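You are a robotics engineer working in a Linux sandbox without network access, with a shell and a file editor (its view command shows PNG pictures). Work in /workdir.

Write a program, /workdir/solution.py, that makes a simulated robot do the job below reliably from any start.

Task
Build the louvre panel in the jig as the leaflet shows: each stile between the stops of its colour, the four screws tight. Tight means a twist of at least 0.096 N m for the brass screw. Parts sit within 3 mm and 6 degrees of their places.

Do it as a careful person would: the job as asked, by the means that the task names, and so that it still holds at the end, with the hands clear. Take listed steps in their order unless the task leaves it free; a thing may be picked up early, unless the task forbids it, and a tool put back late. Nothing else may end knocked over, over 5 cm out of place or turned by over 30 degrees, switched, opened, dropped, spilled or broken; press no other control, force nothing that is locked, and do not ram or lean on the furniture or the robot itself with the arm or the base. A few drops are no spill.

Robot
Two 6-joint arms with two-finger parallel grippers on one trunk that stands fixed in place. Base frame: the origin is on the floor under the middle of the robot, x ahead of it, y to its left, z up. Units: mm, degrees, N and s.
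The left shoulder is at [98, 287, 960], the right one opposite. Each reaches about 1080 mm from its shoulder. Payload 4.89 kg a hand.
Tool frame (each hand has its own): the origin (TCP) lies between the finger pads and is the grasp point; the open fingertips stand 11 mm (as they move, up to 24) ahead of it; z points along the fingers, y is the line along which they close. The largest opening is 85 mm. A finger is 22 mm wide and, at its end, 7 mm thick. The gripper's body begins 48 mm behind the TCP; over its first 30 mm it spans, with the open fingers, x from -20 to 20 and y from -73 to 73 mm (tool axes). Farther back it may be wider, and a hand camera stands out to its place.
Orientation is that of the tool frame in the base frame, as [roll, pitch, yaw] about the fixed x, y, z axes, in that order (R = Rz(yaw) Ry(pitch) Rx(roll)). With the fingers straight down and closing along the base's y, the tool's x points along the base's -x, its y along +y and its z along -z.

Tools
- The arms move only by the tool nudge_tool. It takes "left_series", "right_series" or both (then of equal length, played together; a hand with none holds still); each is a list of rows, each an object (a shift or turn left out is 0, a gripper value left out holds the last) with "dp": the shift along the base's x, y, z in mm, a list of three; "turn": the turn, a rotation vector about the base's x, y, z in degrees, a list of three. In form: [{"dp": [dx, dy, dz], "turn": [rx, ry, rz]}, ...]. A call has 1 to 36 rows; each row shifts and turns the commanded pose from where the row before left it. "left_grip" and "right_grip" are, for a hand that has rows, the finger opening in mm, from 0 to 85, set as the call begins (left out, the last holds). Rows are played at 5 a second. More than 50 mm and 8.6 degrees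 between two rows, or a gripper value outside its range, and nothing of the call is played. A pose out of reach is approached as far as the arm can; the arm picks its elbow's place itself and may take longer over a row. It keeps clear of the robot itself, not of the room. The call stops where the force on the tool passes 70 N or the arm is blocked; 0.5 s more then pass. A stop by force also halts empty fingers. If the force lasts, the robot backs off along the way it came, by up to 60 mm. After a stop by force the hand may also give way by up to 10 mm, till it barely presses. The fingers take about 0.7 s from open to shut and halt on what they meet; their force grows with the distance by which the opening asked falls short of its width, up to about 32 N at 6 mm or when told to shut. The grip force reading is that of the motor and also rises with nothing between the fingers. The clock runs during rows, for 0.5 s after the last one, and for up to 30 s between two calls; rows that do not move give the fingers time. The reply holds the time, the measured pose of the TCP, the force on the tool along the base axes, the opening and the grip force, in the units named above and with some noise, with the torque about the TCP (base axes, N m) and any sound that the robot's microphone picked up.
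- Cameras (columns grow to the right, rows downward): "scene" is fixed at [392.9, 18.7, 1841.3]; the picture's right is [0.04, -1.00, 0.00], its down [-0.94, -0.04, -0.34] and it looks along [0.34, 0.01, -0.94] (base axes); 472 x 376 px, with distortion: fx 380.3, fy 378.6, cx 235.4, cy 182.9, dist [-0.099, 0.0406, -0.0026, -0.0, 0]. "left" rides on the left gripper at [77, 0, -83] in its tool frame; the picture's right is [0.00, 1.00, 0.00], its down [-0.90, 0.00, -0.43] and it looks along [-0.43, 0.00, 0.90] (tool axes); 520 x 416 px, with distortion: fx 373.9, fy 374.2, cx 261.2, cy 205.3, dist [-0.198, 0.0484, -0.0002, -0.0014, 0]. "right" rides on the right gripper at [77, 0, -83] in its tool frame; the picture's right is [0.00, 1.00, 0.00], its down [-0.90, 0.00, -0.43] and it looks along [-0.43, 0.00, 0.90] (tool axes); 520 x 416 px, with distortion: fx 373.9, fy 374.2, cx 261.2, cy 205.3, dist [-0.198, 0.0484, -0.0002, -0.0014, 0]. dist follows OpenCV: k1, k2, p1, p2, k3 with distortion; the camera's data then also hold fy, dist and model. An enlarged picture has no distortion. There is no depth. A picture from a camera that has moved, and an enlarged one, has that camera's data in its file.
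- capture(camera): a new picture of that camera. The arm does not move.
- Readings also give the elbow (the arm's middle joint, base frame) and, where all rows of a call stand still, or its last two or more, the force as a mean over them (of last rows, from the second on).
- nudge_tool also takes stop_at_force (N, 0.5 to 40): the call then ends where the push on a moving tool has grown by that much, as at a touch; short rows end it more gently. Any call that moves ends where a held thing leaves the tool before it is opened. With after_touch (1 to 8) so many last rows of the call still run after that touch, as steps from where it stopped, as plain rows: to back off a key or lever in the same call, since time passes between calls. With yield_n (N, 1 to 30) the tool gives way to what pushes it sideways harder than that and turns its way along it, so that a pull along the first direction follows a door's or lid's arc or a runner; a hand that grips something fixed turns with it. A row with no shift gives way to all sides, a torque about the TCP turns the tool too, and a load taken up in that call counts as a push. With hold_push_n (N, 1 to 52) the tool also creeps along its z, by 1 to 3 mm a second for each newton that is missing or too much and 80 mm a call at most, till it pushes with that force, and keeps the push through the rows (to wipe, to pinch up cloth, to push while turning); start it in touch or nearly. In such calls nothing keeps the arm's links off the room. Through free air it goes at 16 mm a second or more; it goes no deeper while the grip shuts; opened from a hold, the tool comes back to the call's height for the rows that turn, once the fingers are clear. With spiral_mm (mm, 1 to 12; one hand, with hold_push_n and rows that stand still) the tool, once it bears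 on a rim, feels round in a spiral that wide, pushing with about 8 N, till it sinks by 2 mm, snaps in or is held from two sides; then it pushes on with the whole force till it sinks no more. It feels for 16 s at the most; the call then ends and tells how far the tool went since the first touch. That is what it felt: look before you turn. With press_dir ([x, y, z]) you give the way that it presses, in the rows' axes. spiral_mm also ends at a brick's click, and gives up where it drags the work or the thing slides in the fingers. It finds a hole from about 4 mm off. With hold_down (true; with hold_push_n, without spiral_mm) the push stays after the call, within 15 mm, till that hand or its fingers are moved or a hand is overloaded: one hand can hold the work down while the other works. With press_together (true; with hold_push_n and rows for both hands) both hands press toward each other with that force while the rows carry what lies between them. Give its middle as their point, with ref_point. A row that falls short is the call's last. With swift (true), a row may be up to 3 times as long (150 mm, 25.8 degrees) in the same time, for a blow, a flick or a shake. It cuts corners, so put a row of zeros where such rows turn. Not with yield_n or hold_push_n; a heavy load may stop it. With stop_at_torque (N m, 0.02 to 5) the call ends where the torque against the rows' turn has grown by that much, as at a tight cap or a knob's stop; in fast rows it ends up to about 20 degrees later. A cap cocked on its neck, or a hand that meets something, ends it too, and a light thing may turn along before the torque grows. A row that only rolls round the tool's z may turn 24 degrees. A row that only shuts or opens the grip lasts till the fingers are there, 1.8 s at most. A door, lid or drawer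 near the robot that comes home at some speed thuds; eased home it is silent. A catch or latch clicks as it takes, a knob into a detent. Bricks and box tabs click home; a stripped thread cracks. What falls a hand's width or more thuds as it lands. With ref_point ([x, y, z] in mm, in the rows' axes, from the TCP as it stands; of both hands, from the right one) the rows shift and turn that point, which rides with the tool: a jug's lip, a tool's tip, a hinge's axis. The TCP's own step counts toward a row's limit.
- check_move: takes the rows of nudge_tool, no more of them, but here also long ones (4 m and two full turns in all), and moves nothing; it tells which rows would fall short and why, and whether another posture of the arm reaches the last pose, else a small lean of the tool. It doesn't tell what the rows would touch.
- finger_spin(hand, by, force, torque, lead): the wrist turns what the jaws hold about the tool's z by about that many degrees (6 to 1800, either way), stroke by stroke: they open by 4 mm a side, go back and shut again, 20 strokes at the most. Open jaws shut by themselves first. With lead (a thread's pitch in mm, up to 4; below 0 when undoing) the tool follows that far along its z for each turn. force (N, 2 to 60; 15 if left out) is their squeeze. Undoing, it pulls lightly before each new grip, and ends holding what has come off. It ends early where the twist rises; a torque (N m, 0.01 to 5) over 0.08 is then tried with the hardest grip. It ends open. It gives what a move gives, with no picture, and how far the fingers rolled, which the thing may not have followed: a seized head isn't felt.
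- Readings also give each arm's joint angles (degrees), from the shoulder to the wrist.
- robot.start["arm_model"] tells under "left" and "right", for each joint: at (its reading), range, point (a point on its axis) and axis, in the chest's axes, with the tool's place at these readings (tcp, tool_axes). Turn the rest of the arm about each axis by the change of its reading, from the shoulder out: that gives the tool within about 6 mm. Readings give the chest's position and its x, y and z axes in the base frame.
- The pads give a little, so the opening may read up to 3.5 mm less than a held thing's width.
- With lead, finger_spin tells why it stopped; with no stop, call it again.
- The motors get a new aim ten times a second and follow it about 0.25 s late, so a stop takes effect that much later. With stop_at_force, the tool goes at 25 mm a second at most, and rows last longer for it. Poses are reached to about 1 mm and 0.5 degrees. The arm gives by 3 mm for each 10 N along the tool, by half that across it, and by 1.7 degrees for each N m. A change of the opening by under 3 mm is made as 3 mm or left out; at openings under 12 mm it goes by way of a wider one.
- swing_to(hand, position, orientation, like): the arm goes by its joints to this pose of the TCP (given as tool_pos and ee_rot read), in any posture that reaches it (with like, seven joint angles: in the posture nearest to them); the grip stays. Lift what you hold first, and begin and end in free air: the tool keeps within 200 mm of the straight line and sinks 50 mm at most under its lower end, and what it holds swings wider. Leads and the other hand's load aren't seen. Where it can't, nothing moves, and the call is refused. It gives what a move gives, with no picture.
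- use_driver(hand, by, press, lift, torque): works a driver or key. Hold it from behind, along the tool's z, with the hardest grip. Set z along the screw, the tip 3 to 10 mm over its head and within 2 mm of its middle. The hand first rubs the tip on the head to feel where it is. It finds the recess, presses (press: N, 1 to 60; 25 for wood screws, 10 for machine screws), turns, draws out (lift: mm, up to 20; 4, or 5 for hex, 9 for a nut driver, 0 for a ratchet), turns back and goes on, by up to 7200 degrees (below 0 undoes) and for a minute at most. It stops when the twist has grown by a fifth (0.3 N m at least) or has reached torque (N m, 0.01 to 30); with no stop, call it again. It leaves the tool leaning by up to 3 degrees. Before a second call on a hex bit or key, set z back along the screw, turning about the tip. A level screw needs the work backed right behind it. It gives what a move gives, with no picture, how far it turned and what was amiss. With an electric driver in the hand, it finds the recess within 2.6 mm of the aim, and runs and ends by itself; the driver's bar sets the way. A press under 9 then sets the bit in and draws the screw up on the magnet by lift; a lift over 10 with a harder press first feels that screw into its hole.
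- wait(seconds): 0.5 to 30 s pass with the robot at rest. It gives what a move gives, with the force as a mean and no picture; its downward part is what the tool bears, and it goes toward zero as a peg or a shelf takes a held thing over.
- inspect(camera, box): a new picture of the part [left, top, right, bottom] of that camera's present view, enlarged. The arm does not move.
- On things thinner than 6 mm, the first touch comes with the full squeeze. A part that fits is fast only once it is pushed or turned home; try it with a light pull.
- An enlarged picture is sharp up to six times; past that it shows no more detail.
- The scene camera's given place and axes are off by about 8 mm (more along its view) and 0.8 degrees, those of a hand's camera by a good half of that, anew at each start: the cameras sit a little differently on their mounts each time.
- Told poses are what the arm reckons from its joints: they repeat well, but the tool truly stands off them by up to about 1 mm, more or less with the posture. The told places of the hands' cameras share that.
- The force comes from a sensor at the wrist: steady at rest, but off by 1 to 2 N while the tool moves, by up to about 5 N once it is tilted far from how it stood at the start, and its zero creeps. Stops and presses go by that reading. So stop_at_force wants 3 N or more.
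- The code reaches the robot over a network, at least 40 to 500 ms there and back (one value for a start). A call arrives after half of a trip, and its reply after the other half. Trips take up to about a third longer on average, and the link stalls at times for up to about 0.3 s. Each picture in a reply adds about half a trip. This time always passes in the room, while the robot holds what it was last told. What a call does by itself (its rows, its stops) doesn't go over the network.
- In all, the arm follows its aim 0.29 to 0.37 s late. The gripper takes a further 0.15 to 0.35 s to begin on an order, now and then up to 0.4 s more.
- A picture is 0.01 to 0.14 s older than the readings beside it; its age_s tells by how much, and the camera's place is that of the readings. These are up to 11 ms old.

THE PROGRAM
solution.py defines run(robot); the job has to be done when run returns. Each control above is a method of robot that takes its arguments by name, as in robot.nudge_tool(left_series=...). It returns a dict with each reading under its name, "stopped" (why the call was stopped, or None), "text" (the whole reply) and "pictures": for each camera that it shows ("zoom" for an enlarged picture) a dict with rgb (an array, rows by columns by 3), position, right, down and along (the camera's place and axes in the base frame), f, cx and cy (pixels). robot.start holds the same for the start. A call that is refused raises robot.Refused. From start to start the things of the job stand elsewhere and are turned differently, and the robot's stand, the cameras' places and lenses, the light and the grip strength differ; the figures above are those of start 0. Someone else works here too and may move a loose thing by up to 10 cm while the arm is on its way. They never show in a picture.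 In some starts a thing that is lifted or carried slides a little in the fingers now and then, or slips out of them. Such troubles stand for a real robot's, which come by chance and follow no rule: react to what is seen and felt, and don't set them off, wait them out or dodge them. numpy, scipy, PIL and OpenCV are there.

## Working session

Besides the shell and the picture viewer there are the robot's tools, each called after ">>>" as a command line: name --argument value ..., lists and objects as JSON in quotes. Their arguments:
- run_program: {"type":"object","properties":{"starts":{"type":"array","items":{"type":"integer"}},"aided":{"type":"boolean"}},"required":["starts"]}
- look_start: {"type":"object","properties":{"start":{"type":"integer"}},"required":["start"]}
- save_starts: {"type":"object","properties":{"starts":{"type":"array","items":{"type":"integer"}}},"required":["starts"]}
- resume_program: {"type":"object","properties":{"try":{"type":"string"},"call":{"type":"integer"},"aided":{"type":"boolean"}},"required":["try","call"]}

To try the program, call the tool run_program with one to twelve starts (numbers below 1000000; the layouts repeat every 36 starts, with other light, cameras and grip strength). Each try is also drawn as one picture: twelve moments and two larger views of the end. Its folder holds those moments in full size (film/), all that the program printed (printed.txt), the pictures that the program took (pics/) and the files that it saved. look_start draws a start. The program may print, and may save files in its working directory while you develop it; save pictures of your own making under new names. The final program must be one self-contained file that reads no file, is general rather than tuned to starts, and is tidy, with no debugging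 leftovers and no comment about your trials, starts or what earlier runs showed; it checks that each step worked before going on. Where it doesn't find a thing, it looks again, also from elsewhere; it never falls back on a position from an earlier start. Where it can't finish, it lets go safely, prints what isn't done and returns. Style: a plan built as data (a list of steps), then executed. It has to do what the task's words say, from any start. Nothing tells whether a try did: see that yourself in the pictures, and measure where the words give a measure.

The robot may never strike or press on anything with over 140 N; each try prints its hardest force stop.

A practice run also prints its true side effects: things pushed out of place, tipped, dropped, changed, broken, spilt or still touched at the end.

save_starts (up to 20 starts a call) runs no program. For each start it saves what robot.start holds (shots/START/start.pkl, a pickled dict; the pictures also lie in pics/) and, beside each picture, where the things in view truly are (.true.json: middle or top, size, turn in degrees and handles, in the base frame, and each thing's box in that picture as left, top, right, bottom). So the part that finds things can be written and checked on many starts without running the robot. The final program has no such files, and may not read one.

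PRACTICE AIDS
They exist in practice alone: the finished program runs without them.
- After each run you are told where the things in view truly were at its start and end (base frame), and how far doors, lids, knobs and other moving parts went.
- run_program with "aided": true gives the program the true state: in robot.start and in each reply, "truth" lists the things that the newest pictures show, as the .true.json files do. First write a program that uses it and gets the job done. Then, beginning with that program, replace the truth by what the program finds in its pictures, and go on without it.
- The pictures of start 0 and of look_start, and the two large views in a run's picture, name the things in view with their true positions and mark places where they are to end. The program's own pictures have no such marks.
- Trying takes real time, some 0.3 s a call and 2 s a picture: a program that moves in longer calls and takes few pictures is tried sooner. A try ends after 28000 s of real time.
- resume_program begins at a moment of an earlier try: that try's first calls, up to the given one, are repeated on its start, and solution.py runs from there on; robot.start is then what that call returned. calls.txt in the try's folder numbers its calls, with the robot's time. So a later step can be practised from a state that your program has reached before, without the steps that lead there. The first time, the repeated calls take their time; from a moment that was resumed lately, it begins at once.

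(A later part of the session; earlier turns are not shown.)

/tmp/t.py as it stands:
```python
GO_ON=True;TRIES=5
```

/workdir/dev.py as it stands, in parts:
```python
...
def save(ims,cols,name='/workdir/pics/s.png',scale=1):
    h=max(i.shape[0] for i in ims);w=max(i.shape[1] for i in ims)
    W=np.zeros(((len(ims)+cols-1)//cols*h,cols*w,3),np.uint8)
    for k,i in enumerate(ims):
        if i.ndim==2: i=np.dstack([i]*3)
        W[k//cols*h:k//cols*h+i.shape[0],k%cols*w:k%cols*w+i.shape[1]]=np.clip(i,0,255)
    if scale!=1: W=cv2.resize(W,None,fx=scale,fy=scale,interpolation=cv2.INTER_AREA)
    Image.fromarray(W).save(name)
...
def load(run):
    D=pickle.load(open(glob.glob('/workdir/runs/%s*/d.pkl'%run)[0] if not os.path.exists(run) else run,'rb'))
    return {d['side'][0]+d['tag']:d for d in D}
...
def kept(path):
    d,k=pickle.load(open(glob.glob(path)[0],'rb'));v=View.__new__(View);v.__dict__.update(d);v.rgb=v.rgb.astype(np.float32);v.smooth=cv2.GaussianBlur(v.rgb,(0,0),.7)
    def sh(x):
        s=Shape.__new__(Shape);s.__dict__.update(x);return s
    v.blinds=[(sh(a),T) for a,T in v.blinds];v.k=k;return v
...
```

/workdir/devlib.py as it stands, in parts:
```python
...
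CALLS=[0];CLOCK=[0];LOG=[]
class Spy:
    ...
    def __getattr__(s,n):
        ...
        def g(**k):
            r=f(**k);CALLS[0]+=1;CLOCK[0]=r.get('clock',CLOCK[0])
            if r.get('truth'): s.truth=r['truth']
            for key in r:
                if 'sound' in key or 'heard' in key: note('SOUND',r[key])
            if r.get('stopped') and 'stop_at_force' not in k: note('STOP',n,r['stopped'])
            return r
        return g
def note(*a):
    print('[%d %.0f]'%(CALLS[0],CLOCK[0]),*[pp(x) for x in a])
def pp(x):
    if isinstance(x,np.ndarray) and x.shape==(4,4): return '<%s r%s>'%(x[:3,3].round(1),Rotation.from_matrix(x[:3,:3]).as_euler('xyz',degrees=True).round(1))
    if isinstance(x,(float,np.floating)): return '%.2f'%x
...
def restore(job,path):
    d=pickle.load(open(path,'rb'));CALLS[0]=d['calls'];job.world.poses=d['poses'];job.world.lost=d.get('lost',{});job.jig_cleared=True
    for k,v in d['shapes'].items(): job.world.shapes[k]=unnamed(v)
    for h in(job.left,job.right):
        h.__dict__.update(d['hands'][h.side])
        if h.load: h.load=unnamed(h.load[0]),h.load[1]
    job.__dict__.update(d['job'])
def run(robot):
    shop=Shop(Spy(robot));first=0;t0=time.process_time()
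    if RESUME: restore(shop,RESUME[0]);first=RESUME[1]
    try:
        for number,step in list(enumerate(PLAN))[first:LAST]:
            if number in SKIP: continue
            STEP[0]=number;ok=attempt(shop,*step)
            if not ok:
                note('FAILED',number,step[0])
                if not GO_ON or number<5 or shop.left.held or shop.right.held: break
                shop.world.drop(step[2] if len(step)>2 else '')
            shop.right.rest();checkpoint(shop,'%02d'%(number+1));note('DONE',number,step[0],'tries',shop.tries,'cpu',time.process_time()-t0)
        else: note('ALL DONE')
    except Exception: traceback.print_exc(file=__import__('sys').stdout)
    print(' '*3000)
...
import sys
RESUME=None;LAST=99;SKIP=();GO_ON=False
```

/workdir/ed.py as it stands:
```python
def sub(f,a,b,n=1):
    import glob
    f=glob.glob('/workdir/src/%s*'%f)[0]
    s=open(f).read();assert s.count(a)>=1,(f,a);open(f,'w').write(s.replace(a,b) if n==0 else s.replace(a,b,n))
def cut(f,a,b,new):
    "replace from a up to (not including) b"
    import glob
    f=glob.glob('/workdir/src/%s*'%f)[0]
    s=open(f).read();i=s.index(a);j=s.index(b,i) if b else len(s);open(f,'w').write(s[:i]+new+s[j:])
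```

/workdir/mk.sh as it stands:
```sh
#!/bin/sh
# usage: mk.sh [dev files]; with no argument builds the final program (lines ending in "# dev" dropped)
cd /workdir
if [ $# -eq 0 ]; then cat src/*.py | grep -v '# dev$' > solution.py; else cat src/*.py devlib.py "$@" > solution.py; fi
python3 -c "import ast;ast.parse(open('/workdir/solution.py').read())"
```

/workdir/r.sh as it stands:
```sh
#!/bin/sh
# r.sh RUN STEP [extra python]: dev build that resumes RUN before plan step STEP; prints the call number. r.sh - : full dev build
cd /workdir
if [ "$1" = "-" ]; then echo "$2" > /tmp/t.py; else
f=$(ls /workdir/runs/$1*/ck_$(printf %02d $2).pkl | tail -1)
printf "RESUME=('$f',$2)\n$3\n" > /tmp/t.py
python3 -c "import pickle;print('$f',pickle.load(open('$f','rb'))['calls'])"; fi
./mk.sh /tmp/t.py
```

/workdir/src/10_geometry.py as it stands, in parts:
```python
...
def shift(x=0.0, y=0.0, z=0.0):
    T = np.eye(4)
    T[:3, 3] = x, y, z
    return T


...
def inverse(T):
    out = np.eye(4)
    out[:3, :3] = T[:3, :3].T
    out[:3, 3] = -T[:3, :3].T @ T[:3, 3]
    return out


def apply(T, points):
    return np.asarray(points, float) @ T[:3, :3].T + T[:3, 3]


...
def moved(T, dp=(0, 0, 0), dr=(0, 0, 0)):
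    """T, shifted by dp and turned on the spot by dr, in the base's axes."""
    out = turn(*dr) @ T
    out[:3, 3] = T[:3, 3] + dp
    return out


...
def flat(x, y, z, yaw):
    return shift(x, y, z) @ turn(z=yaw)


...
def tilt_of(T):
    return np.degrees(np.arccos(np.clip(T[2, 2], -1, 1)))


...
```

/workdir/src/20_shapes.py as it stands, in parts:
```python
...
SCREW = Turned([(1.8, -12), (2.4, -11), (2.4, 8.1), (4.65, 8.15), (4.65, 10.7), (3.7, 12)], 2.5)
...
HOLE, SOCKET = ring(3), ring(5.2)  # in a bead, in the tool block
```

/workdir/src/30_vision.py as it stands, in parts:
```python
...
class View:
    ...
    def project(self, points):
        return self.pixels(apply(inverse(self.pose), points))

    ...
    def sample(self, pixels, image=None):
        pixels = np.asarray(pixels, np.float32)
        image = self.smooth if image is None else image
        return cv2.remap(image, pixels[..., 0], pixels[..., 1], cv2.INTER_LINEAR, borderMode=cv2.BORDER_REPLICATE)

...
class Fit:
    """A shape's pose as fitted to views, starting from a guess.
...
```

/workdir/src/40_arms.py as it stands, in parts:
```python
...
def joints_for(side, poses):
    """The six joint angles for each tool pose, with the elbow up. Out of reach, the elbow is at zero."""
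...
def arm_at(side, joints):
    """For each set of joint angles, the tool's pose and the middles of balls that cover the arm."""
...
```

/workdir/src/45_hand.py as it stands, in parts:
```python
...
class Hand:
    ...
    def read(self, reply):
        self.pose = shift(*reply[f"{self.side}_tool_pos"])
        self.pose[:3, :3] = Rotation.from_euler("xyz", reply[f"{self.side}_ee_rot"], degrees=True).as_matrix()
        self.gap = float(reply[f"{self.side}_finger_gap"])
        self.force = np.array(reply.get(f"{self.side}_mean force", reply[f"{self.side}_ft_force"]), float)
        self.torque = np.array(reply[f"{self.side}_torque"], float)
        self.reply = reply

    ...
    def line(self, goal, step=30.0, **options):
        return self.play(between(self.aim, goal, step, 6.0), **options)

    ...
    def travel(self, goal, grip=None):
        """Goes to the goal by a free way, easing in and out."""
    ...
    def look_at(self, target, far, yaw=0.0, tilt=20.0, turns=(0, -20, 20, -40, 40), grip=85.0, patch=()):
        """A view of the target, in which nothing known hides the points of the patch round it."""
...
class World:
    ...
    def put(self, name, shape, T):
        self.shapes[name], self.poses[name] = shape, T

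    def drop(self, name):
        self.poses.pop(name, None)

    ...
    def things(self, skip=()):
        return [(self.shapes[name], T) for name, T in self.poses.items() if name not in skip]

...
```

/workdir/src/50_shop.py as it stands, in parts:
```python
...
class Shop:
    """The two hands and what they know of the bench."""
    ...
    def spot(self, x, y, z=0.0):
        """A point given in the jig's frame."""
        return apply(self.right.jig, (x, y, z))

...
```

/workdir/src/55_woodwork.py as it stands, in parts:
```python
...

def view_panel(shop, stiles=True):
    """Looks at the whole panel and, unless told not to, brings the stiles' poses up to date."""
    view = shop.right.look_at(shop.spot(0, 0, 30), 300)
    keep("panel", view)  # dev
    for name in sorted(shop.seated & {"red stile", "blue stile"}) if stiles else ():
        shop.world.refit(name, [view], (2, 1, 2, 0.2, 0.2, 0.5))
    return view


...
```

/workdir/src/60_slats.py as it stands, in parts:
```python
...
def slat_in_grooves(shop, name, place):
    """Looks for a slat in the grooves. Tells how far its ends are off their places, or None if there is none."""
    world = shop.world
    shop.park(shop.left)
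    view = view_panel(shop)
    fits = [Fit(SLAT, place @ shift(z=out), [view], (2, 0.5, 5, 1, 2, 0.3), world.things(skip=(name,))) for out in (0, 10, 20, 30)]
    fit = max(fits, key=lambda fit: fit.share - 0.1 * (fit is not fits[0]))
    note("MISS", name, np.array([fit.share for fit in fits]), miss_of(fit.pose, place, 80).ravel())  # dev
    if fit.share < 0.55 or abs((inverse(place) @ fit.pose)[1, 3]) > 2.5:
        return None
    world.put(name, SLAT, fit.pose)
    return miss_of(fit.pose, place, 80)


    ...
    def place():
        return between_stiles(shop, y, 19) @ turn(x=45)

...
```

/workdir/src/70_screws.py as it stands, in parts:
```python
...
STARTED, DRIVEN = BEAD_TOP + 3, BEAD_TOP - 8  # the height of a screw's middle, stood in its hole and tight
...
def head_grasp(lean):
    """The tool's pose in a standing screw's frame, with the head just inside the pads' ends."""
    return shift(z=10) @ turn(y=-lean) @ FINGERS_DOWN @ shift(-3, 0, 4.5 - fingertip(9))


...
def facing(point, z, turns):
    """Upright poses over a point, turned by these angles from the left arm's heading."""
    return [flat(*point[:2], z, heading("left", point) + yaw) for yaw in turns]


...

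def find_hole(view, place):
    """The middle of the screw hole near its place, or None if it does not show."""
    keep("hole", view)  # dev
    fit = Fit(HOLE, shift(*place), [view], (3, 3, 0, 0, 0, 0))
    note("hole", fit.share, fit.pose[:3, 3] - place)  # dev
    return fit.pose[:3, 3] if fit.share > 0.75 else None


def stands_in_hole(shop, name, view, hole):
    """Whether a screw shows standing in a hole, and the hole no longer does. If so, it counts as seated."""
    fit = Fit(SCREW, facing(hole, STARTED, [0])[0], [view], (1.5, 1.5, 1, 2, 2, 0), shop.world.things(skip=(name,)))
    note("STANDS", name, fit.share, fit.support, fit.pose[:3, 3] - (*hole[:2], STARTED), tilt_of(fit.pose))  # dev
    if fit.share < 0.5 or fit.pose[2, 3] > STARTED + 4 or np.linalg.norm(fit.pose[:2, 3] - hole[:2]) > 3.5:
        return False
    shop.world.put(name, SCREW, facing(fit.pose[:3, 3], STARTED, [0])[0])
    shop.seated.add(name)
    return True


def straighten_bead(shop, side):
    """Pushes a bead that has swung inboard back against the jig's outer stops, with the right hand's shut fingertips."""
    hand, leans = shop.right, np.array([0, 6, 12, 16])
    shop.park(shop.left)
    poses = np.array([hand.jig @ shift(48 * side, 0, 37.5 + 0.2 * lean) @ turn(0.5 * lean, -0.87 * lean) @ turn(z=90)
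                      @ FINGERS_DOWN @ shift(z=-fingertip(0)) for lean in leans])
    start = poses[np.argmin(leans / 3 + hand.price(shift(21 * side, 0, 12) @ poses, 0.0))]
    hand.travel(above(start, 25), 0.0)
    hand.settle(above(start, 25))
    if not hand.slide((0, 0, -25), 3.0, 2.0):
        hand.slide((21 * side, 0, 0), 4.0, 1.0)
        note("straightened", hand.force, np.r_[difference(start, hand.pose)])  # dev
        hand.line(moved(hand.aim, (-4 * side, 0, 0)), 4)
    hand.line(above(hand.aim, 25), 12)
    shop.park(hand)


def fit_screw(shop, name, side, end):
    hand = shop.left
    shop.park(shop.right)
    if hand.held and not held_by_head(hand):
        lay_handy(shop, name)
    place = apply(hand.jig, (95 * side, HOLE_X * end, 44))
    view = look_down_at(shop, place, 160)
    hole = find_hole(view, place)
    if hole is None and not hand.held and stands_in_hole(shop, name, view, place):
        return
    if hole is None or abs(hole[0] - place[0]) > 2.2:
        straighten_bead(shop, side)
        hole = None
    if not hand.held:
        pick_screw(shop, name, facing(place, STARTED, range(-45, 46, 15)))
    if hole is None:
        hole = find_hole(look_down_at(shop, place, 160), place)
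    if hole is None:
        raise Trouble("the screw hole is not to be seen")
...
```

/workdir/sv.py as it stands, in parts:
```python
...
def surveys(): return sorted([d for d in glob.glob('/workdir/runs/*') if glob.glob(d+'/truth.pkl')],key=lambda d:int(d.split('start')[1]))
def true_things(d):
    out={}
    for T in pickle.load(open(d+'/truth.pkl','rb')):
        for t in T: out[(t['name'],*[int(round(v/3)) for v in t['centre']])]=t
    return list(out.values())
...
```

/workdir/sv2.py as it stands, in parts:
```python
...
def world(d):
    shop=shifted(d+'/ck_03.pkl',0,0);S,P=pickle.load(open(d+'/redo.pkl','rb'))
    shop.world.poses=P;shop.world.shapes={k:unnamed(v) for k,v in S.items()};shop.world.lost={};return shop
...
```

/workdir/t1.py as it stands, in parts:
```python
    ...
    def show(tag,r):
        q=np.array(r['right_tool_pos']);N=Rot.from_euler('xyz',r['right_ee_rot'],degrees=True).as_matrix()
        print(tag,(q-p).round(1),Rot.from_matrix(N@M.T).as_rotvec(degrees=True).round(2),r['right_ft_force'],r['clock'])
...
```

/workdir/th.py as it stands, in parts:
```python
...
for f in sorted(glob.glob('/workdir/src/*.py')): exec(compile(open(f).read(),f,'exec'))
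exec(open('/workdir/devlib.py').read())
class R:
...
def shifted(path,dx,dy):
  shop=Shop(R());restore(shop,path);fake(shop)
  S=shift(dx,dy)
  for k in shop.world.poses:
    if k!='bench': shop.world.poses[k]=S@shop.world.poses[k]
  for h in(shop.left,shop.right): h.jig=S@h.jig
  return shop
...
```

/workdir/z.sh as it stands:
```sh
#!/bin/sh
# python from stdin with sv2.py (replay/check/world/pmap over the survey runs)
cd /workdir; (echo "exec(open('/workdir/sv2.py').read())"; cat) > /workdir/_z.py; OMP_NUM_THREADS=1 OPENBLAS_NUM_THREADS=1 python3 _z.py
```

```bash
cd /workdir && python3 - <<'E'
s=open('devlib.py').read()
s=s.replace("""            if r.get('truth'): s.truth=r['truth']
""","""            if r.get('truth'): s.truth=r['truth']
            if n=='nudge_tool': open('replies.txt','a').write('[%d] %s | %s\\n'%(CALLS[0],{a:(len(b) if 'series' in a else b) for a,b in k.items()},str(r.get('text')).replace('\\n',' ; ')))
""")
s=s.replace("def note(*a):\n","SPY=[]\ndef note(*a):\n    if a[0]=='TROUBLE': SPY[0].capture(camera='scene')\n")
s=s.replace("shop=Shop(Spy(robot));","SPY.append(Spy(robot));shop=Shop(SPY[0]);")
open('devlib.py','w').write(s)
from ed import *
sub('55','''def view_panel(shop, stiles=True):
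    """Looks at the whole panel and, unless told not to, brings the stiles' poses up to date."""
    view = shop.right.look_at(shop.spot(0, 0, 30), 300)''','''def view_panel(shop, y=0.0, stiles=True):
    """Looks down on the panel at y and, unless told not to, brings the stiles' poses up to date."""
    view = shop.right.look_at(shop.spot(0, y, 30), 300)''')
sub('60','''    view = view_panel(shop)
    fits =''','''    view = view_panel(shop, min(apply(inverse(shop.right.jig), place[:3, 3])[1], 0) - 20 * (shop.tries % 3))
    fits =''')
cut('70','def find_hole','def straighten_bead','''def find_hole(view, place):
    """The middle of the screw hole near its place, or None if it does not show."""
    keep("hole", view)  # dev
    spots = place + np.dstack([*np.mgrid[-7:7.1:0.5, -7:7.1:0.5], np.zeros((29, 29))])
    light = cv2.GaussianBlur(view.sample(view.project(spots)).sum(2), (0, 0), 3)
    fit = Fit(HOLE, shift(*spots.reshape(-1, 3)[light.argmin()]), [view], (1, 1, 0, 0, 0, 0))
    note("hole", fit.share, light.min() / np.median(light), fit.pose[:3, 3] - place)  # dev
    return fit.pose[:3, 3] if fit.share > 0.6 and light.min() < 0.55 * np.median(light) else None


def stands_in_hole(shop, name, view, hole):
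    """Whether a screw shows standing in a hole, by its outline and its colour. If so, it counts as seated."""
    fit = Fit(SCREW, facing(hole, STARTED, [0])[0], [view], (1.5, 1.5, 1, 2, 2, 0), shop.world.things(skip=(name,)))
    points = [*itertools.product((-2.5, 0, 2.5), (-2.5, 0, 2.5), [10]), *itertools.product([0], [0], (0, 2, 4, 6))]
    r, g, b = view.sample(view.project(apply(fit.pose, points))[None])[0].T + 8
    brass = np.mean((r * b < 0.76 * g * g) & (r > 1.05 * g))
    note("STANDS", name, fit.share, brass, fit.pose[:3, 3] - (*hole[:2], STARTED), tilt_of(fit.pose))  # dev
    if fit.share < 0.25 or brass < 0.5 or fit.pose[2, 3] > STARTED + 4 or np.linalg.norm(fit.pose[:2, 3] - hole[:2]) > 3.5:
        return False
    shop.world.put(name, SCREW, facing(fit.pose[:3, 3], STARTED, [0])[0])
    shop.seated.add(name)
    return True


''')
sub('70','''    hole = find_hole(view, place)
    if hole is None and not hand.held and stands_in_hole(shop, name, view, place):
        return
''','''    if shop.tries and not hand.held and stands_in_hole(shop, name, view, place):
        return
    hole = find_hole(view, place)
''')
E
./z.sh <<'E'
exec(open('dev.py').read().split('def kept')[1].join(['def kept','']).split('def note')[0])
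keep=lambda *a,**k:None
for d in sorted(glob.glob('runs/035*')):
    shop=shifted(d+'/ck_15.pkl',0,0);jig=shop.left.jig
    places=[apply(jig,(95*s,70*e,44)) for s in(1,-1) for e in(-1,1)];out=[]
    for f in sorted(glob.glob(d+'/v*_hole_*')+glob.glob(d+'/v*_stood_*')):
        v=kept(f);loc=[apply(inverse(v.pose),p) for p in places]
        k=np.argmin([np.linalg.norm(l[:2]/l[2]-(0,-.08)) for l in loc]);p=places[k]
        N=[];note=lambda *a:N.append(a)
        s=stands_in_hole(shop,'x',v,p);shop.world.drop('x');h=find_hole(v,p)
        if 'stood' in f or s: out.append('%s%.1f'%('S' if s else 'MISS',N[0][3]))
        elif h is None or N[0][3]>.2: out.append('%s h?%.2f/%.2f b%.1f'%(f.split('/v')[1][:4],N[1][1],N[1][2],N[0][3]))
        else: out.append('h%.0f'%(h[0]-p[0]))
    print(d[-8:],*out)
E
./r.sh 035_start105 16 "TRIES=1;LAST=17"
```

```text
start104 h-0 S1.0 h-0 S1.0 h0 h1 h1 h0 h1 S1.0 0794 h?0.17/0.44 b0.0 h1 h0 h0 h0
start105 h-0 S1.0 h-0 h-0 h-0 h-0 h-0 h-0 h-0 h-0 h-1 h-0 h0 h-0 h0 h0 h-0
_start73 h-0 S0.9 h-2 S1.0 h-0 S1.0 h-0 h0 h-0 h-0 h-0
_start75 0563 h?1.00/0.26 b0.2 S1.0 h0 S1.0 h-0 h0 S1.0 h2 h0 h0 h0 h0
_start88 h-0 S0.8 h-0 S0.9 h0 S1.0 h0 S1.0
_start89 h0 S1.0 h-0 S1.0 0590 h?0.37/0.83 b0.5 S1.0 S1.0 h0 h0 h0 S1.0 h1 h1 h1 h0 h1
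_start91 h-0 S1.0 h-3 h-2 S1.0 h0 S1.0 h4 h1 S1.0
_start92 h-0 S1.0 h-2 h-1 S0.9 h-0 S1.0 h4 h0 S1.0
_start93 h0 S1.0 0594 h?0.17/0.41 b0.0 h-4 h-4 h-2 S1.0 h-0 S1.0 h1 S1.0
_start97 h0 S1.0 h-1 S0.9 h0 S0.9 h-0 S1.0
/workdir/runs/035_start105/ck_16.pkl 706
```

```bash
cd /workdir && python3 - <<'E'
from ed import *
sub('70','brass < 0.5','brass < 0.35')
s=open('devlib.py').read()
s=s.replace("    if RESUME: restore(shop,RESUME[0]);first=RESUME[1]\n","""    global LAST
    if RESUMES:
        _,path,first,LAST=min(RESUMES,key=lambda r:abs(r[0]-robot.start['clock']));restore(shop,path);note('resumed',path)
    if RESUME: restore(shop,RESUME[0]);first=RESUME[1]
""").replace("RESUME=None;","RESUMES=();RESUME=None;")
open('devlib.py','w').write(s)
open('rr.py','w').write('''"rr.py 'RUN:FIRST:LAST ...' [extra]: one dev build that serves several resumes (chosen by the clock)"
import sys,glob,pickle,os
out=[]
for a in sys.argv[1].split():
    run,first,last=a.split(':');d=glob.glob('/workdir/runs/*%s'%run if 'start' in run else '/workdir/runs/%s*'%run)[-1];f='%s/ck_%02d.pkl'%(d,int(first))
    n=pickle.load(open(f,'rb'))['calls'];t=[float(l.split()[1]) for l in open(d+'/calls.txt') if l.split()[0]==str(n)][0]
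    out.append((t,f,int(first),int(last)));print(os.path.basename(d),n,t)
open('/tmp/t.py','w').write('RESUMES=%r\\n%s\\n'%(out,sys.argv[2] if len(sys.argv)>2 else ''));os.system('cd /workdir;./mk.sh /tmp/t.py')
''')
E
python3 rr.py "035_start105:16:17 035_start104:17:18" "TRIES=1"
```

```text
035_start105 706 1461.6
035_start104 646 1272.9
```

>>> resume_program --try "035_start105" --call 706 --aided true

```text
start 105: the program ran to its end; ended at 1487 s after 13 calls; force stops 0; side effects: none; picture: runs/036_start105/film.png
truly, at the start (base frame, mm): red-tipped stile middle [919.0, -312.0, 758.0], turned -1.0 degrees; louvre rail middle [803.0, -575.0, 758.0], turned -90.0 degrees; cover bead middle [845.0, -452.0, 754.0], turned -2.0 degrees; blue-tipped stile middle [820.0, -371.0, 758.0], turned -4.0 degrees; louvre rail middle [765.0, -659.0, 758.0], turned 113.0 degrees; cover bead middle [843.0, -514.0, 754.0], turned -2.0 degrees; louvre slat middle [760.0, 270.0, 767.0], turned 27.0 degrees; louvre slat middle [762.0, 238.0, 767.0], turned 27.0 degrees; louvre slat middle [763.0, 206.0, 767.0], turned 27.0 degrees; louvre slat middle [764.0, 174.0, 767.0], turned 27.0 degrees; louvre slat middle [765.0, 142.0, 767.0], turned 27.0 degrees; louvre slat middle [766.0, 110.0, 767.0], turned 27.0 degrees; brass screw middle [1020.0, 277.0, 743.0], turned -179.0 degrees; brass screw middle [904.0, 239.0, 756.0], turned -90.0 degrees; brass screw middle [903.0, 189.0, 756.0], turned -90.0 degrees; brass screw middle [926.0, 95.0, 743.0], turned 102.0 degrees
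truly, at the end (base frame, mm): red-tipped stile middle [738.0, -100.0, 770.0], turned -90.0 degrees; louvre rail middle [828.0, 20.0, 770.0], turned -90.0 degrees; cover bead middle [918.0, -100.0, 792.0], turned 90.0 degrees; blue-tipped stile middle [918.0, -100.0, 770.0], turned -90.0 degrees; louvre rail middle [827.0, -220.0, 770.0], turned 90.0 degrees; cover bead middle [738.0, -100.0, 792.0], turned -90.0 degrees; louvre slat middle [828.0, -84.0, 771.0], turned -90.0 degrees; louvre slat middle [827.0, -180.0, 771.0], turned -90.0 degrees; louvre slat middle [828.0, -20.0, 771.0], turned -90.0 degrees; louvre slat middle [827.0, -52.0, 771.0], turned -90.0 degrees; louvre slat middle [828.0, -148.0, 771.0], turned -90.0 degrees; louvre slat middle [827.0, -116.0, 771.0], turned -90.0 degrees; brass screw middle [1020.0, 277.0, 743.0], turned -179.0 degrees; brass screw middle [904.0, 239.0, 756.0], turned -90.0 degrees; brass screw middle [926.0, 95.0, 743.0], turned 102.0 degrees; screw block middle [903.0, 214.0, 747.0], turned -90.0 degrees
```

>>> resume_program --try "035_start104" --call 646 --aided true

```text
start 104: the program ran to its end; ended at 1302 s after 16 calls; force stops 0; side effects: none; picture: runs/037_start104/film.png
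truly, at the start (base frame, mm): red-tipped stile middle [806.0, -167.0, 758.0], turned -2.0 degrees; louvre rail middle [833.0, -435.0, 758.0], turned -90.0 degrees; cover bead middle [839.0, -30.0, 756.0], turned -2.0 degrees; blue-tipped stile middle [774.0, -226.0, 758.0], turned 2.0 degrees; louvre rail middle [715.0, -570.0, 758.0], turned 173.0 degrees; cover bead middle [834.0, -362.0, 754.0], turned -3.0 degrees; louvre slat middle [707.0, 443.0, 767.0], turned 0.0 degrees; louvre slat middle [712.0, 412.0, 767.0], turned 0.0 degrees; louvre slat middle [717.0, 380.0, 767.0], turned 0.0 degrees; louvre slat middle [722.0, 349.0, 767.0], turned 0.0 degrees; louvre slat middle [727.0, 317.0, 767.0], turned 0.0 degrees; louvre slat middle [732.0, 285.0, 767.0], turned 0.0 degrees; brass screw middle [1062.0, 370.0, 743.0], turned -13.0 degrees; brass screw middle [1017.0, 296.0, 756.0], turned -129.0 degrees; brass screw middle [986.0, 258.0, 756.0], turned -129.0 degrees; brass screw middle [875.0, 264.0, 743.0], turned 124.0 degrees
truly, at the end (base frame, mm): red-tipped stile middle [688.0, 50.0, 770.0], turned -90.0 degrees; louvre rail middle [778.0, -71.0, 770.0], turned -90.0 degrees; cover bead middle [867.0, 49.0, 792.0], turned 90.0 degrees; blue-tipped stile middle [868.0, 49.0, 770.0], turned -90.0 degrees; louvre rail middle [778.0, 170.0, 770.0], turned -90.0 degrees; cover bead middle [688.0, 50.0, 792.0], turned -90.0 degrees; louvre slat middle [777.0, 98.0, 771.0], turned -90.0 degrees; louvre slat middle [778.0, 66.0, 771.0], turned -90.0 degrees; louvre slat middle [778.0, 34.0, 771.0], turned -90.0 degrees; louvre slat middle [778.0, 130.0, 771.0], turned -90.0 degrees; louvre slat middle [777.0, 2.0, 771.0], turned -90.0 degrees;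 louvre slat middle [778.0, -30.0, 771.0], turned -90.0 degrees; brass screw middle [1062.0, 370.0, 743.0], turned -13.0 degrees; brass screw middle [873.0, -21.0, 799.0], turned -162.0 degrees; screw block middle [1002.0, 277.0, 747.0], turned -129.0 degrees; slat comb middle [719.0, 364.0, 751.0], turned -81.0 degrees
```

```bash
cd /workdir && tail -4 runs/036*/replies.txt | cut -c1-900; echo; tail -3 runs/037*/replies.txt | cut -c1-900; cut -c1-160 runs/037*/printed.txt | head -20; ls runs/036*/pics runs/037*/pics | tail -12
```

```text
[713] {'left_series': 6, 'left_grip': 19.0} | clock: 1478.4 ; left_tool_pos: [901.3, 239.6, 816.3] ; left_ee_rot: [179.8, 16.2, 168.0] ; left_ft_force: [1.2, -0.6, 0.0] ; left_torque: [0.1, 0.13, 0.02] ; left_finger_gap: 19.1 ; left_gripper_force: 0.2 ; left_joint angles: [2.4, 53.7, 0.0, 65.3, 135.0, 87.5, -9.2] ; left_elbow: [401.9, 398.8, 1211.0] ; right_tool_pos: [519.8, -399.9, 1079.3] ; right_ee_rot: [179.9, -0.2, -179.9] ; right_ft_force: [-0.1, -0.1, -0.7] ; right_torque: [0.03, -0.02, -0.06] ; right_finger_gap: 84.8 ; right_gripper_force: 0.0 ; right_joint angles: [-14.4, -6.2, 0.0, 105.1, 98.8, 90.0, -14.6] ; right_elbow: [17.0, -402.0, 1383.1] ; left joints allow a turn about the tool's z of: [160.0, -180.0] ; chest position: [-0.1, 0.0, 959.9] ; chest axes: [[1.0, 0.0001, 0.0], [-0.0001, 1.0, 0.0], [0.0, 0.0, 1.0]]
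[716] {'left_series': 8, 'stop_at_force': 6.0} | clock: 1482.9 ; left_tool_pos: [903.9, 239.1, 795.0] ; left_ee_rot: [179.7, 16.8, 167.9] ; left_ft_force: [1.5, -0.3, 0.0] ; left_torque: [0.07, 0.17, 0.02] ; left_finger_gap: 19.1 ; left_gripper_force: 0.1 ; left_joint angles: [2.4, 55.6, 0.0, 65.5, 137.8, 87.5, -9.2] ; left_elbow: [410.1, 398.0, 1199.9] ; right_tool_pos: [519.1, -400.5, 1079.8] ; right_ee_rot: [179.9, -0.1, -179.9] ; right_ft_force: [0.1, -0.5, -1.0] ; right_torque: [0.09, 0.01, -0.06] ; right_finger_gap: 85.1 ; right_gripper_force: 0.1 ; right_joint angles: [-14.4, -6.2, 0.0, 105.1, 98.8, 90.0, -14.6] ; right_elbow: [17.0, -402.0, 1383.1] ; left joints allow a turn about the tool's z of: [160.0, -180.0] ; the left forearm leant on something, up to 42 N ; chest position: [-1.0, -0.6, 960.0] ; chest axes: [[1.0, 0.0, 0.0011], [0.0, 1.0, 0.0006], [-0.0011, -0.0006, 1.0]] ;
[717] {'left_series': 3, 'left_grip': 24.1} | clock: 1484.9 ; left_tool_pos: [904.3, 238.9, 795.3] ; left_ee_rot: [179.6, 16.9, 167.8] ; left_ft_force: [1.5, 0.2, -0.4] ; left_mean force: [1.63, -0.04, -0.19] ; left_torque: [-0.02, 0.14, -0.01] ; left_finger_gap: 24.4 ; left_gripper_force: 0.1 ; left_joint angles: [2.5, 55.7, 0.0, 65.5, 137.8, 87.6, -9.3] ; left_elbow: [410.1, 398.0, 1199.9] ; right_tool_pos: [519.1, -400.5, 1079.8] ; right_ee_rot: [179.9, -0.1, -179.9] ; right_ft_force: [-0.3, -0.2, -0.8] ; right_mean force: [-0.01, -0.27, -0.94] ; right_torque: [0.03, -0.05, -0.06] ; right_finger_gap: 85.1 ; right_gripper_force: 0.1 ; right_joint angles: [-14.4, -6.2, 0.0, 105.1, 98.8, 90.0, -14.6] ; right_elbow: [17.0, -402.0, 1383.1] ; left joints allow a turn about the tool's z of: [160.0, -180.0] ; the left forearm leant on something, up to 42 N ; chest position: [-1.0, -0.6, 960.0
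[718] {'left_series': 2} | clock: 1486.3 ; left_tool_pos: [901.8, 240.1, 815.5] ; left_ee_rot: [179.8, 16.2, 168.0] ; left_ft_force: [1.7, 0.1, 0.1] ; left_torque: [0.01, 0.2, -0.03] ; left_finger_gap: 24.4 ; left_gripper_force: 0.0 ; left_joint angles: [2.4, 53.9, 0.0, 65.2, 135.0, 87.6, -9.2] ; left_elbow: [403.1, 399.0, 1211.0] ; right_tool_pos: [519.9, -400.0, 1079.5] ; right_ee_rot: [179.9, -0.1, -179.9] ; right_ft_force: [-0.1, 0.0, -0.8] ; right_torque: [0.01, -0.03, -0.06] ; right_finger_gap: 85.1 ; right_gripper_force: 0.1 ; right_joint angles: [-14.4, -6.2, 0.0, 105.1, 98.8, 90.0, -14.6] ; right_elbow: [17.0, -402.0, 1383.1] ; left joints allow a turn about the tool's z of: [160.0, -180.0] ; the left forearm leant on something, up to 41 N ; chest position: [-0.1, 0.1, 960.0] ; chest axes: [[1.0, 0.0, 0.0001], [0.0, 1.0, 0.0], [-0.0001, 0.0, 1.0]] ; hardest press of base, trunk 

[653] {'left_series': 5, 'left_grip': 85.0} | clock: 1284.1 ; left_tool_pos: [886.3, 279.8, 951.4] ; left_ee_rot: [-179.8, -5.6, 179.7] ; left_ft_force: [-0.4, -0.1, 0.5] ; left_torque: [-0.01, -0.03, -0.02] ; left_finger_gap: 85.2 ; left_gripper_force: 0.1 ; left_joint angles: [0.4, 57.8, 0.0, 30.0, 82.2, 89.8, 0.1] ; left_elbow: [419.0, 410.9, 1187.0] ; right_tool_pos: [520.2, -400.8, 1080.3] ; right_ee_rot: [-180.0, 0.0, 179.9] ; right_ft_force: [-1.1, 0.1, -0.7] ; right_torque: [0.02, -0.17, 0.01] ; right_finger_gap: 85.2 ; right_gripper_force: 0.0 ; right_joint angles: [-14.5, -6.3, 0.0, 105.1, 98.8, 90.0, -14.4] ; right_elbow: [15.9, -402.0, 1382.0] ; left joints allow a turn about the tool's z of: [170.0, -170.0] ; chest position: [-0.2, 0.1, 960.0] ; chest axes: [[1.0, 0.0, -0.0001], [0.0, 1.0, 0.0], [0.0001, 0.0, 1.0]]
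[656] {'left_series': 22, 'left_grip': 85.0} | clock: 1291.5 ; left_tool_pos: [1030.7, 386.7, 813.3] ; left_ee_rot: [180.0, -15.6, -33.2] ; left_ft_force: [-1.8, -0.2, 1.3] ; left_torque: [-0.02, -0.17, -0.01] ; left_finger_gap: 85.2 ; left_gripper_force: 0.0 ; left_joint angles: [-8.6, 78.8, 0.0, 13.6, 104.2, 79.6, 139.3] ; left_elbow: [473.2, 475.1, 1042.2] ; right_tool_pos: [520.0, -400.8, 1080.4] ; right_ee_rot: [-180.0, 0.0, 179.9] ; right_ft_force: [-1.1, 0.9, -0.3] ; right_torque: [-0.1, -0.18, 0.0] ; right_finger_gap: 85.2 ; right_gripper_force: 0.0 ; right_joint angles: [-14.5, -6.3, 0.0, 105.1, 98.8, 90.0, -14.4] ; right_elbow: [15.9, -401.2, 1381.9] ; left joints allow a turn about the tool's z of: [310.0, -30.0] ; chest position: [-0.3, 0.1, 960.0] ; chest axes: [[1.0, 0.0, 0.0001], [0.0, 1.0, 0.0], [-0.0001, 0.0, 1.0]]
[659] {'left_series': 19, 'left_grip': 23.0} | clock: 1299.7 ; left_tool_pos: [1058.3, 364.3, 794.8] ; left_ee_rot: [178.8, 35.8, -139.3] ; left_ft_force: [-1.5, -0.4, 0.7] ; left_torque: [-0.08, -0.04, -0.03] ; left_finger_gap: 23.2 ; left_gripper_force: 0.1 ; left_joint angles: [1.1, 83.0, 0.0, 16.8, 127.3, 114.0, 36.3] ; left_elbow: [482.0, 405.0, 1012.0] ; right_tool_pos: [520.1, -400.8, 1080.3] ; right_ee_rot: [-180.0, 0.0, 179.9] ; right_ft_force: [-0.9, 0.6, -0.4] ; right_torque: [-0.06, -0.15, -0.01] ; right_finger_gap: 85.2 ; right_gripper_force: 0.0 ; right_joint angles: [-14.5, -6.3, 0.0, 105.1, 98.8, 90.0, -14.4] ; right_elbow: [15.9, -402.1, 1381.8] ; left joints allow a turn about the tool's z of: [210.0, -130.0] ; chest position: [-0.2, 0.1, 960.0] ; chest axes: [[1.0, 0.0, 0.0], [0.0, 1.0, 0.0], [0.0, 0.0, 1.0]]
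[646 0] resumed /workdir/runs/035_start104/ck_17.pkl
[649 1277] hole 1.00 0.26 [ 0.24 -0.44 -0.  ]
[652 1282] refit screw block 0.98 0.95 <[1001.5  275.4  740. ] r[-0.  -0.  51.1]> [-0.09  0.07  0.    0.   -0.   -0.02]
[652 1282] standing [0.2  0.53 0.21 0.19]
[655 1285] loose [   0.9     0.88 1061.    366.    743.  ] [  0.95   0.73 876.   263.   743.  ] [   0.61    0.3  1071.    379.    743.  ] [  0.   0. 768. 152. 7
[658 1293] lying [   0.97 1061.    369.    743.  ]
[658 1293] grasp screw 3 100.00
[658 1293] grasp screw 3 14
[658 1293] grasp screw 3 13.50 18.00 23.00 <[-21.9  -1.    8.6] r[-165.6  -46.   -11.7]>
[661 1301] refit screw 3 0.29 0.29 <[1061.8  368.5  743.2] r[  -5.9   83.  -135. ]> [ 0.48 -0.28 -0.02 -0.07 -0.07 -0.81]
stand screw 3 in its hole: the screw 3 does not show where it was
[662 1301] TROUBLE stand screw 3 in its hole the screw 3 does not show where it was None None
[662 1301] FAILED 17 stand screw 3 in its hole
                                                                                                                                                                
710_left.json
710_left.png
713_left.json
713_left.png
716_left.json
716_left.png
719_left.json
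719_left.png
722_left.json
722_left.png
723_scene.json
723_scene.png
```

```bash
cd /workdir && tail -1 runs/036*/replies.txt | cut -c860-1400; python3 - <<'E'
from PIL import Image
import glob
fs=sorted(glob.glob('/workdir/runs/036*/film/*'));print(fs[-4:]);print(Image.open(fs[-1]).size, Image.open(glob.glob('/workdir/runs/036*/film.png')[0]).size)
E
```

```text
.0, 1.0]] ; hardest press of base, trunk or arm so far: 42 N
['/workdir/runs/036_start105/film/08_918s.png', '/workdir/runs/036_start105/film/09_1076s.png', '/workdir/runs/036_start105/film/10_1333s.png', '/workdir/runs/036_start105/film/11_1487s.png']
(640, 400) (1280, 1000)
```

View /workdir/runs/036_start105/film.png

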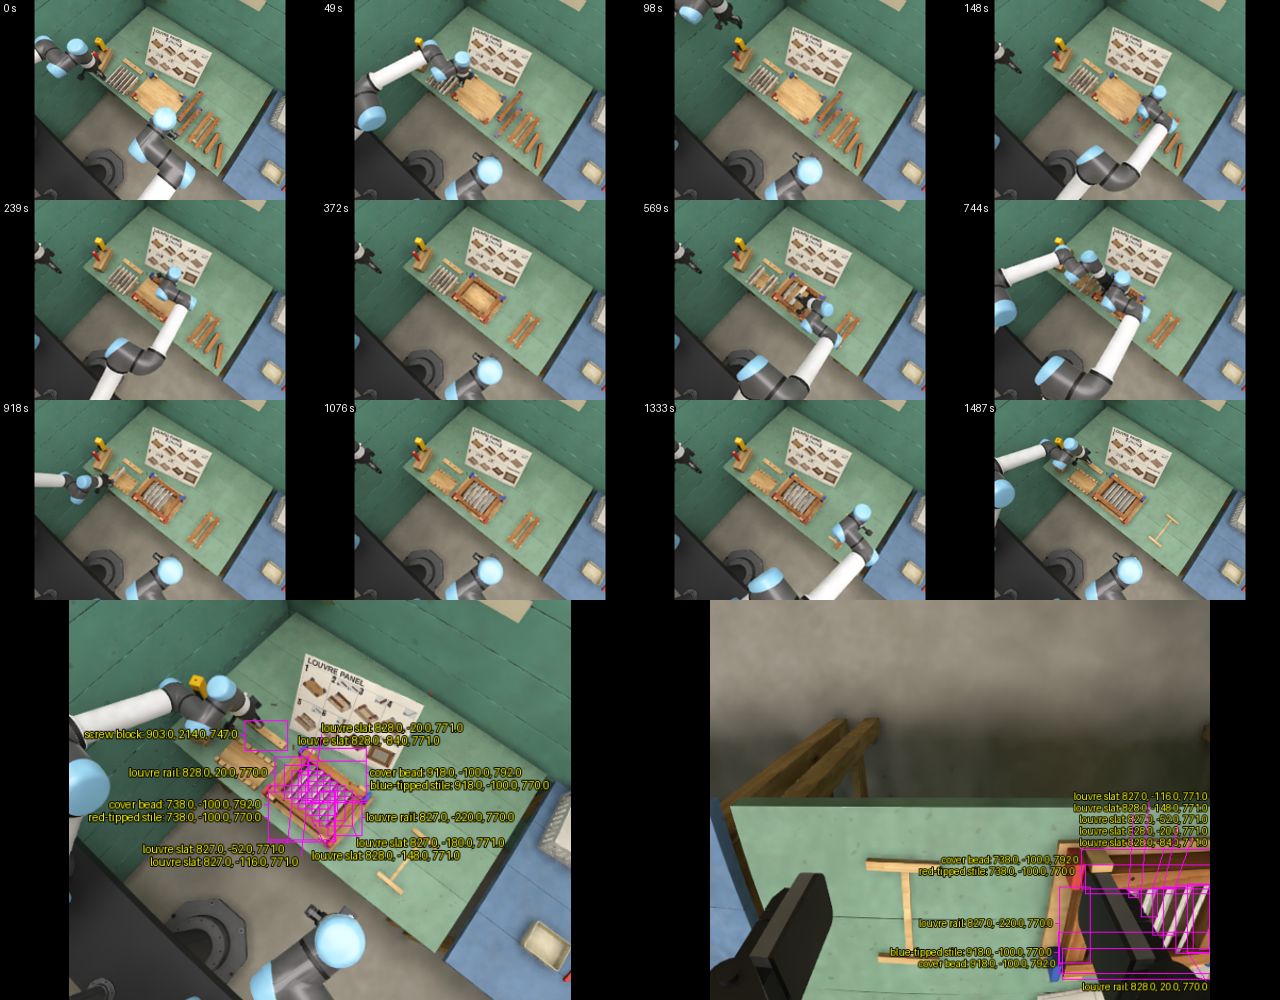

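```bash
cd /workdir && python3 - <<'E'
import json,glob
for f in glob.glob('shots/33/pics/*.true.json')[:3]:
    d=json.load(open(f))
    for t in (d if isinstance(d,list) else d.get('things',d)):
        if 'driver' in str(t.get('name')) or 'tool' in str(t.get('name')): print(f,t)
from PIL import Image
im=Image.open('runs/036_start105/pics/723_scene.png');a=im.resize((im.width*2,im.height*2),Image.BICUBIC)
b=Image.open('runs/036_start105/film/11_1487s.png').crop((60,40,330,230)).resize((1068,752),Image.BICUBIC)
W=Image.new('RGB',(a.width+b.width,752));W.paste(a,(0,0));W.paste(b,(a.width,0));W.save('pics/s.png')
E
```

```text
Traceback (most recent call last):
  File "<stdin>", line 7, in <module>
FileNotFoundError: [Errno 2] No such file or directory: 'runs/036_start105/pics/723_scene.png'
```

View /workdir/pics/s.png

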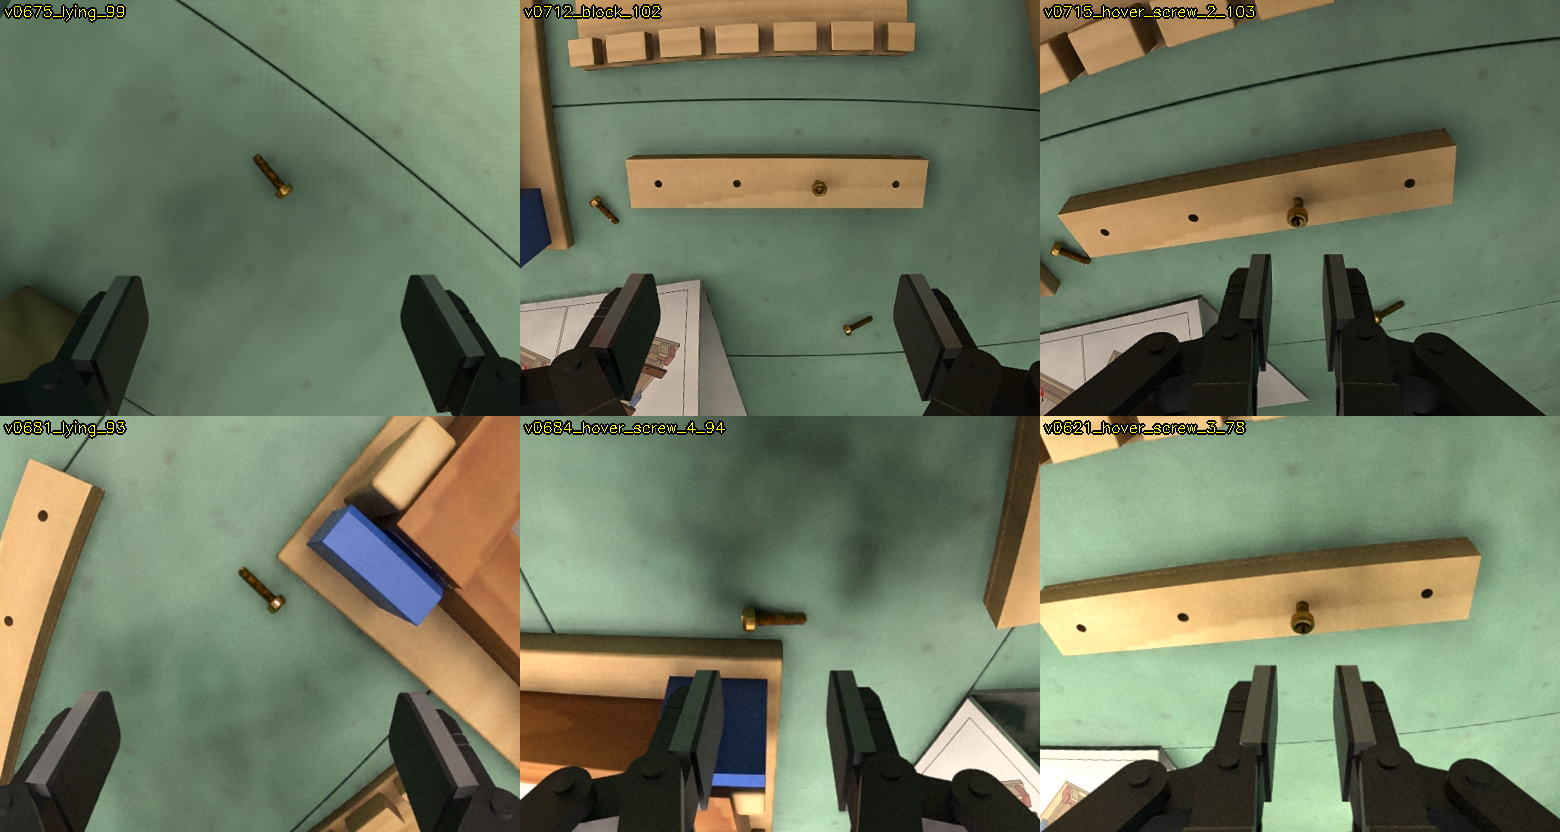

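```bash
cd /workdir && cat sv.py; ls shots/33 shots/33/pics; python3 - <<'E'
import json,glob
from sv import *
d=[d for d in surveys() if d.endswith('start69')][0]
for t in true_things(d):
    if 'driver' in t['name'] or 'tool' in t['name']: print(t)
E
cat mk.sh
```

```text
import glob,pickle,re
def surveys(): return sorted([d for d in glob.glob('/workdir/runs/*') if glob.glob(d+'/truth.pkl')],key=lambda d:int(d.split('start')[1]))
def true_things(d):
    out={}
    for T in pickle.load(open(d+'/truth.pkl','rb')):
        for t in T: out[(t['name'],*[int(round(v/3)) for v in t['centre']])]=t
    return list(out.values())
import os
def raw_views(d,side,a,b,tint=None):
    from dev import View,pic,ck
    h=ck(d+'/ck_03.pkl')['hands'][side]
    calls=[int(l.split()[0]) for l in open(d+'/calls.txt') if 'capture' in l]
    fs=sorted(f for f in glob.glob(d+'/pics/*.png') if not os.path.basename(f).startswith('000'))[-len(calls):]
    return [View(pic(f),85,h['mount'],h['tint'] if tint is None else tint) for c,f in zip(calls,fs) if a<=c<=b and side in f]
shots/33:
pics
start.pkl

shots/33/pics:
000_left.json
000_left.png
000_left.true.json
000_right.json
000_right.png
000_right.true.json
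000_scene.json
000_scene.png
000_scene.true.json
#!/bin/sh
# usage: mk.sh [dev files]; with no argument builds the final program (lines ending in "# dev" dropped)
cd /workdir
if [ $# -eq 0 ]; then cat src/*.py | grep -v '# dev$' > solution.py; else cat src/*.py devlib.py "$@" > solution.py; fi
python3 -c "import ast;ast.parse(open('/workdir/solution.py').read())"
```

```bash
cd /workdir && python3 - <<'E'
import json,glob,pickle
names=set()
for f in sorted(glob.glob('shots/*/pics/*.true.json')):
    d=json.load(open(f))
    for t in d:
        n=t['name']
        if ('driver' in n or 'tool' in n) and n not in names: names.add(n);print(f,t)
E
cat > /tmp/probe.py <<'E'
def run(robot):
    SPY.append(Spy(robot));shop=Shop(SPY[0]);restore(shop,'/workdir/runs/035_start105/ck_16.pkl');h=shop.left
    top=np.r_[shop.world.poses['hand driver'][:2,3],936.]
    G0=flat(904.2,239.4,756,-12.1)@head_grasp(30)
    def pose_for(knuckle):
        G=G0.copy()
        for _ in range(6):
            arm=arm_at('left',joints_for('left',G))[1][0];G=moved(G,knuckle-arm[16])
        return G
    def knuck():
        q=np.delete(h.reply['left_joint angles'],2);return arm_at('left',q)[1][0][16]
    h.travel(pose_for(top+(-10,0,110)),30.)
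    for dx,dy,z0 in((0,0,76),(0,-20,76),(0,-40,76),(0,-55,72),(0,-70,70),(0,-85,60),(0,25,76),(0,50,76),(0,75,76),(-25,0,74),(-45,0,64),(-25,-40,70)):
        h.line(pose_for(top+(dx,dy,90)),15);h.line(pose_for(top+(dx,dy,z0)),6)
        for z in range(z0,24,-2):
            h.line(pose_for(top+(dx,dy,z)),6)
            if 'leant' in h.reply['text']: break
        print(dx,dy,z,(knuck()-top).round(1),[s for s in h.reply['text'].split('\n') if 'leant' in s],[k for k in h.reply if 'lean' in k or 'press' in k])
        h.line(pose_for(top+(dx,dy,90)),8)
    print(list(h.reply));print(' '*3000)
E
./mk.sh /tmp/probe.py
```

```text
Traceback (most recent call last):
  File "<stdin>", line 6, in <module>
TypeError: string indices must be integers, not 'str'
```

>>> resume_program --try "035_start105" --call 706 --aided true

```text
start 105: the program ran to its end; ended at 1704 s after 180 calls; force stops 0; side effects: none; picture: runs/038_start105/film.png
truly, at the start (base frame, mm): red-tipped stile middle [919.0, -312.0, 758.0], turned -1.0 degrees; louvre rail middle [803.0, -575.0, 758.0], turned -90.0 degrees; cover bead middle [845.0, -452.0, 754.0], turned -2.0 degrees; blue-tipped stile middle [820.0, -371.0, 758.0], turned -4.0 degrees; louvre rail middle [765.0, -659.0, 758.0], turned 113.0 degrees; cover bead middle [843.0, -514.0, 754.0], turned -2.0 degrees; louvre slat middle [760.0, 270.0, 767.0], turned 27.0 degrees; louvre slat middle [762.0, 238.0, 767.0], turned 27.0 degrees; louvre slat middle [763.0, 206.0, 767.0], turned 27.0 degrees; louvre slat middle [764.0, 174.0, 767.0], turned 27.0 degrees; louvre slat middle [765.0, 142.0, 767.0], turned 27.0 degrees; louvre slat middle [766.0, 110.0, 767.0], turned 27.0 degrees; brass screw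 middle [1020.0, 277.0, 743.0], turned -179.0 degrees; brass screw middle [904.0, 239.0, 756.0], turned -90.0 degrees; brass screw middle [903.0, 189.0, 756.0], turned -90.0 degrees; brass screw middle [926.0, 95.0, 743.0], turned 102.0 degrees
truly, at the end (base frame, mm): red-tipped stile middle [738.0, -100.0, 770.0], turned -90.0 degrees; louvre rail middle [828.0, 20.0, 770.0], turned -90.0 degrees; cover bead middle [918.0, -100.0, 792.0], turned 90.0 degrees; blue-tipped stile middle [918.0, -100.0, 770.0], turned -90.0 degrees; louvre rail middle [827.0, -220.0, 770.0], turned 90.0 degrees; cover bead middle [738.0, -100.0, 792.0], turned -90.0 degrees; louvre slat middle [828.0, -84.0, 771.0], turned -90.0 degrees; louvre slat middle [827.0, -180.0, 771.0], turned -90.0 degrees; louvre slat middle [828.0, -20.0, 771.0], turned -90.0 degrees; louvre slat middle [827.0, -52.0, 771.0], turned -90.0 degrees; louvre slat middle [828.0, -148.0, 771.0], turned -90.0 degrees; louvre slat middle [827.0, -116.0, 771.0], turned -90.0 degrees; brass screw middle [922.0, -170.0, 799.0], turned -108.0 degrees; screw block middle [903.0, 214.0, 747.0], turned -90.0 degrees; slat comb middle [763.0, 190.0, 751.0], turned -88.0 degrees; electric cross screwdriver middle [841.0, 435.0, 899.0], turned 44.0 degrees
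```

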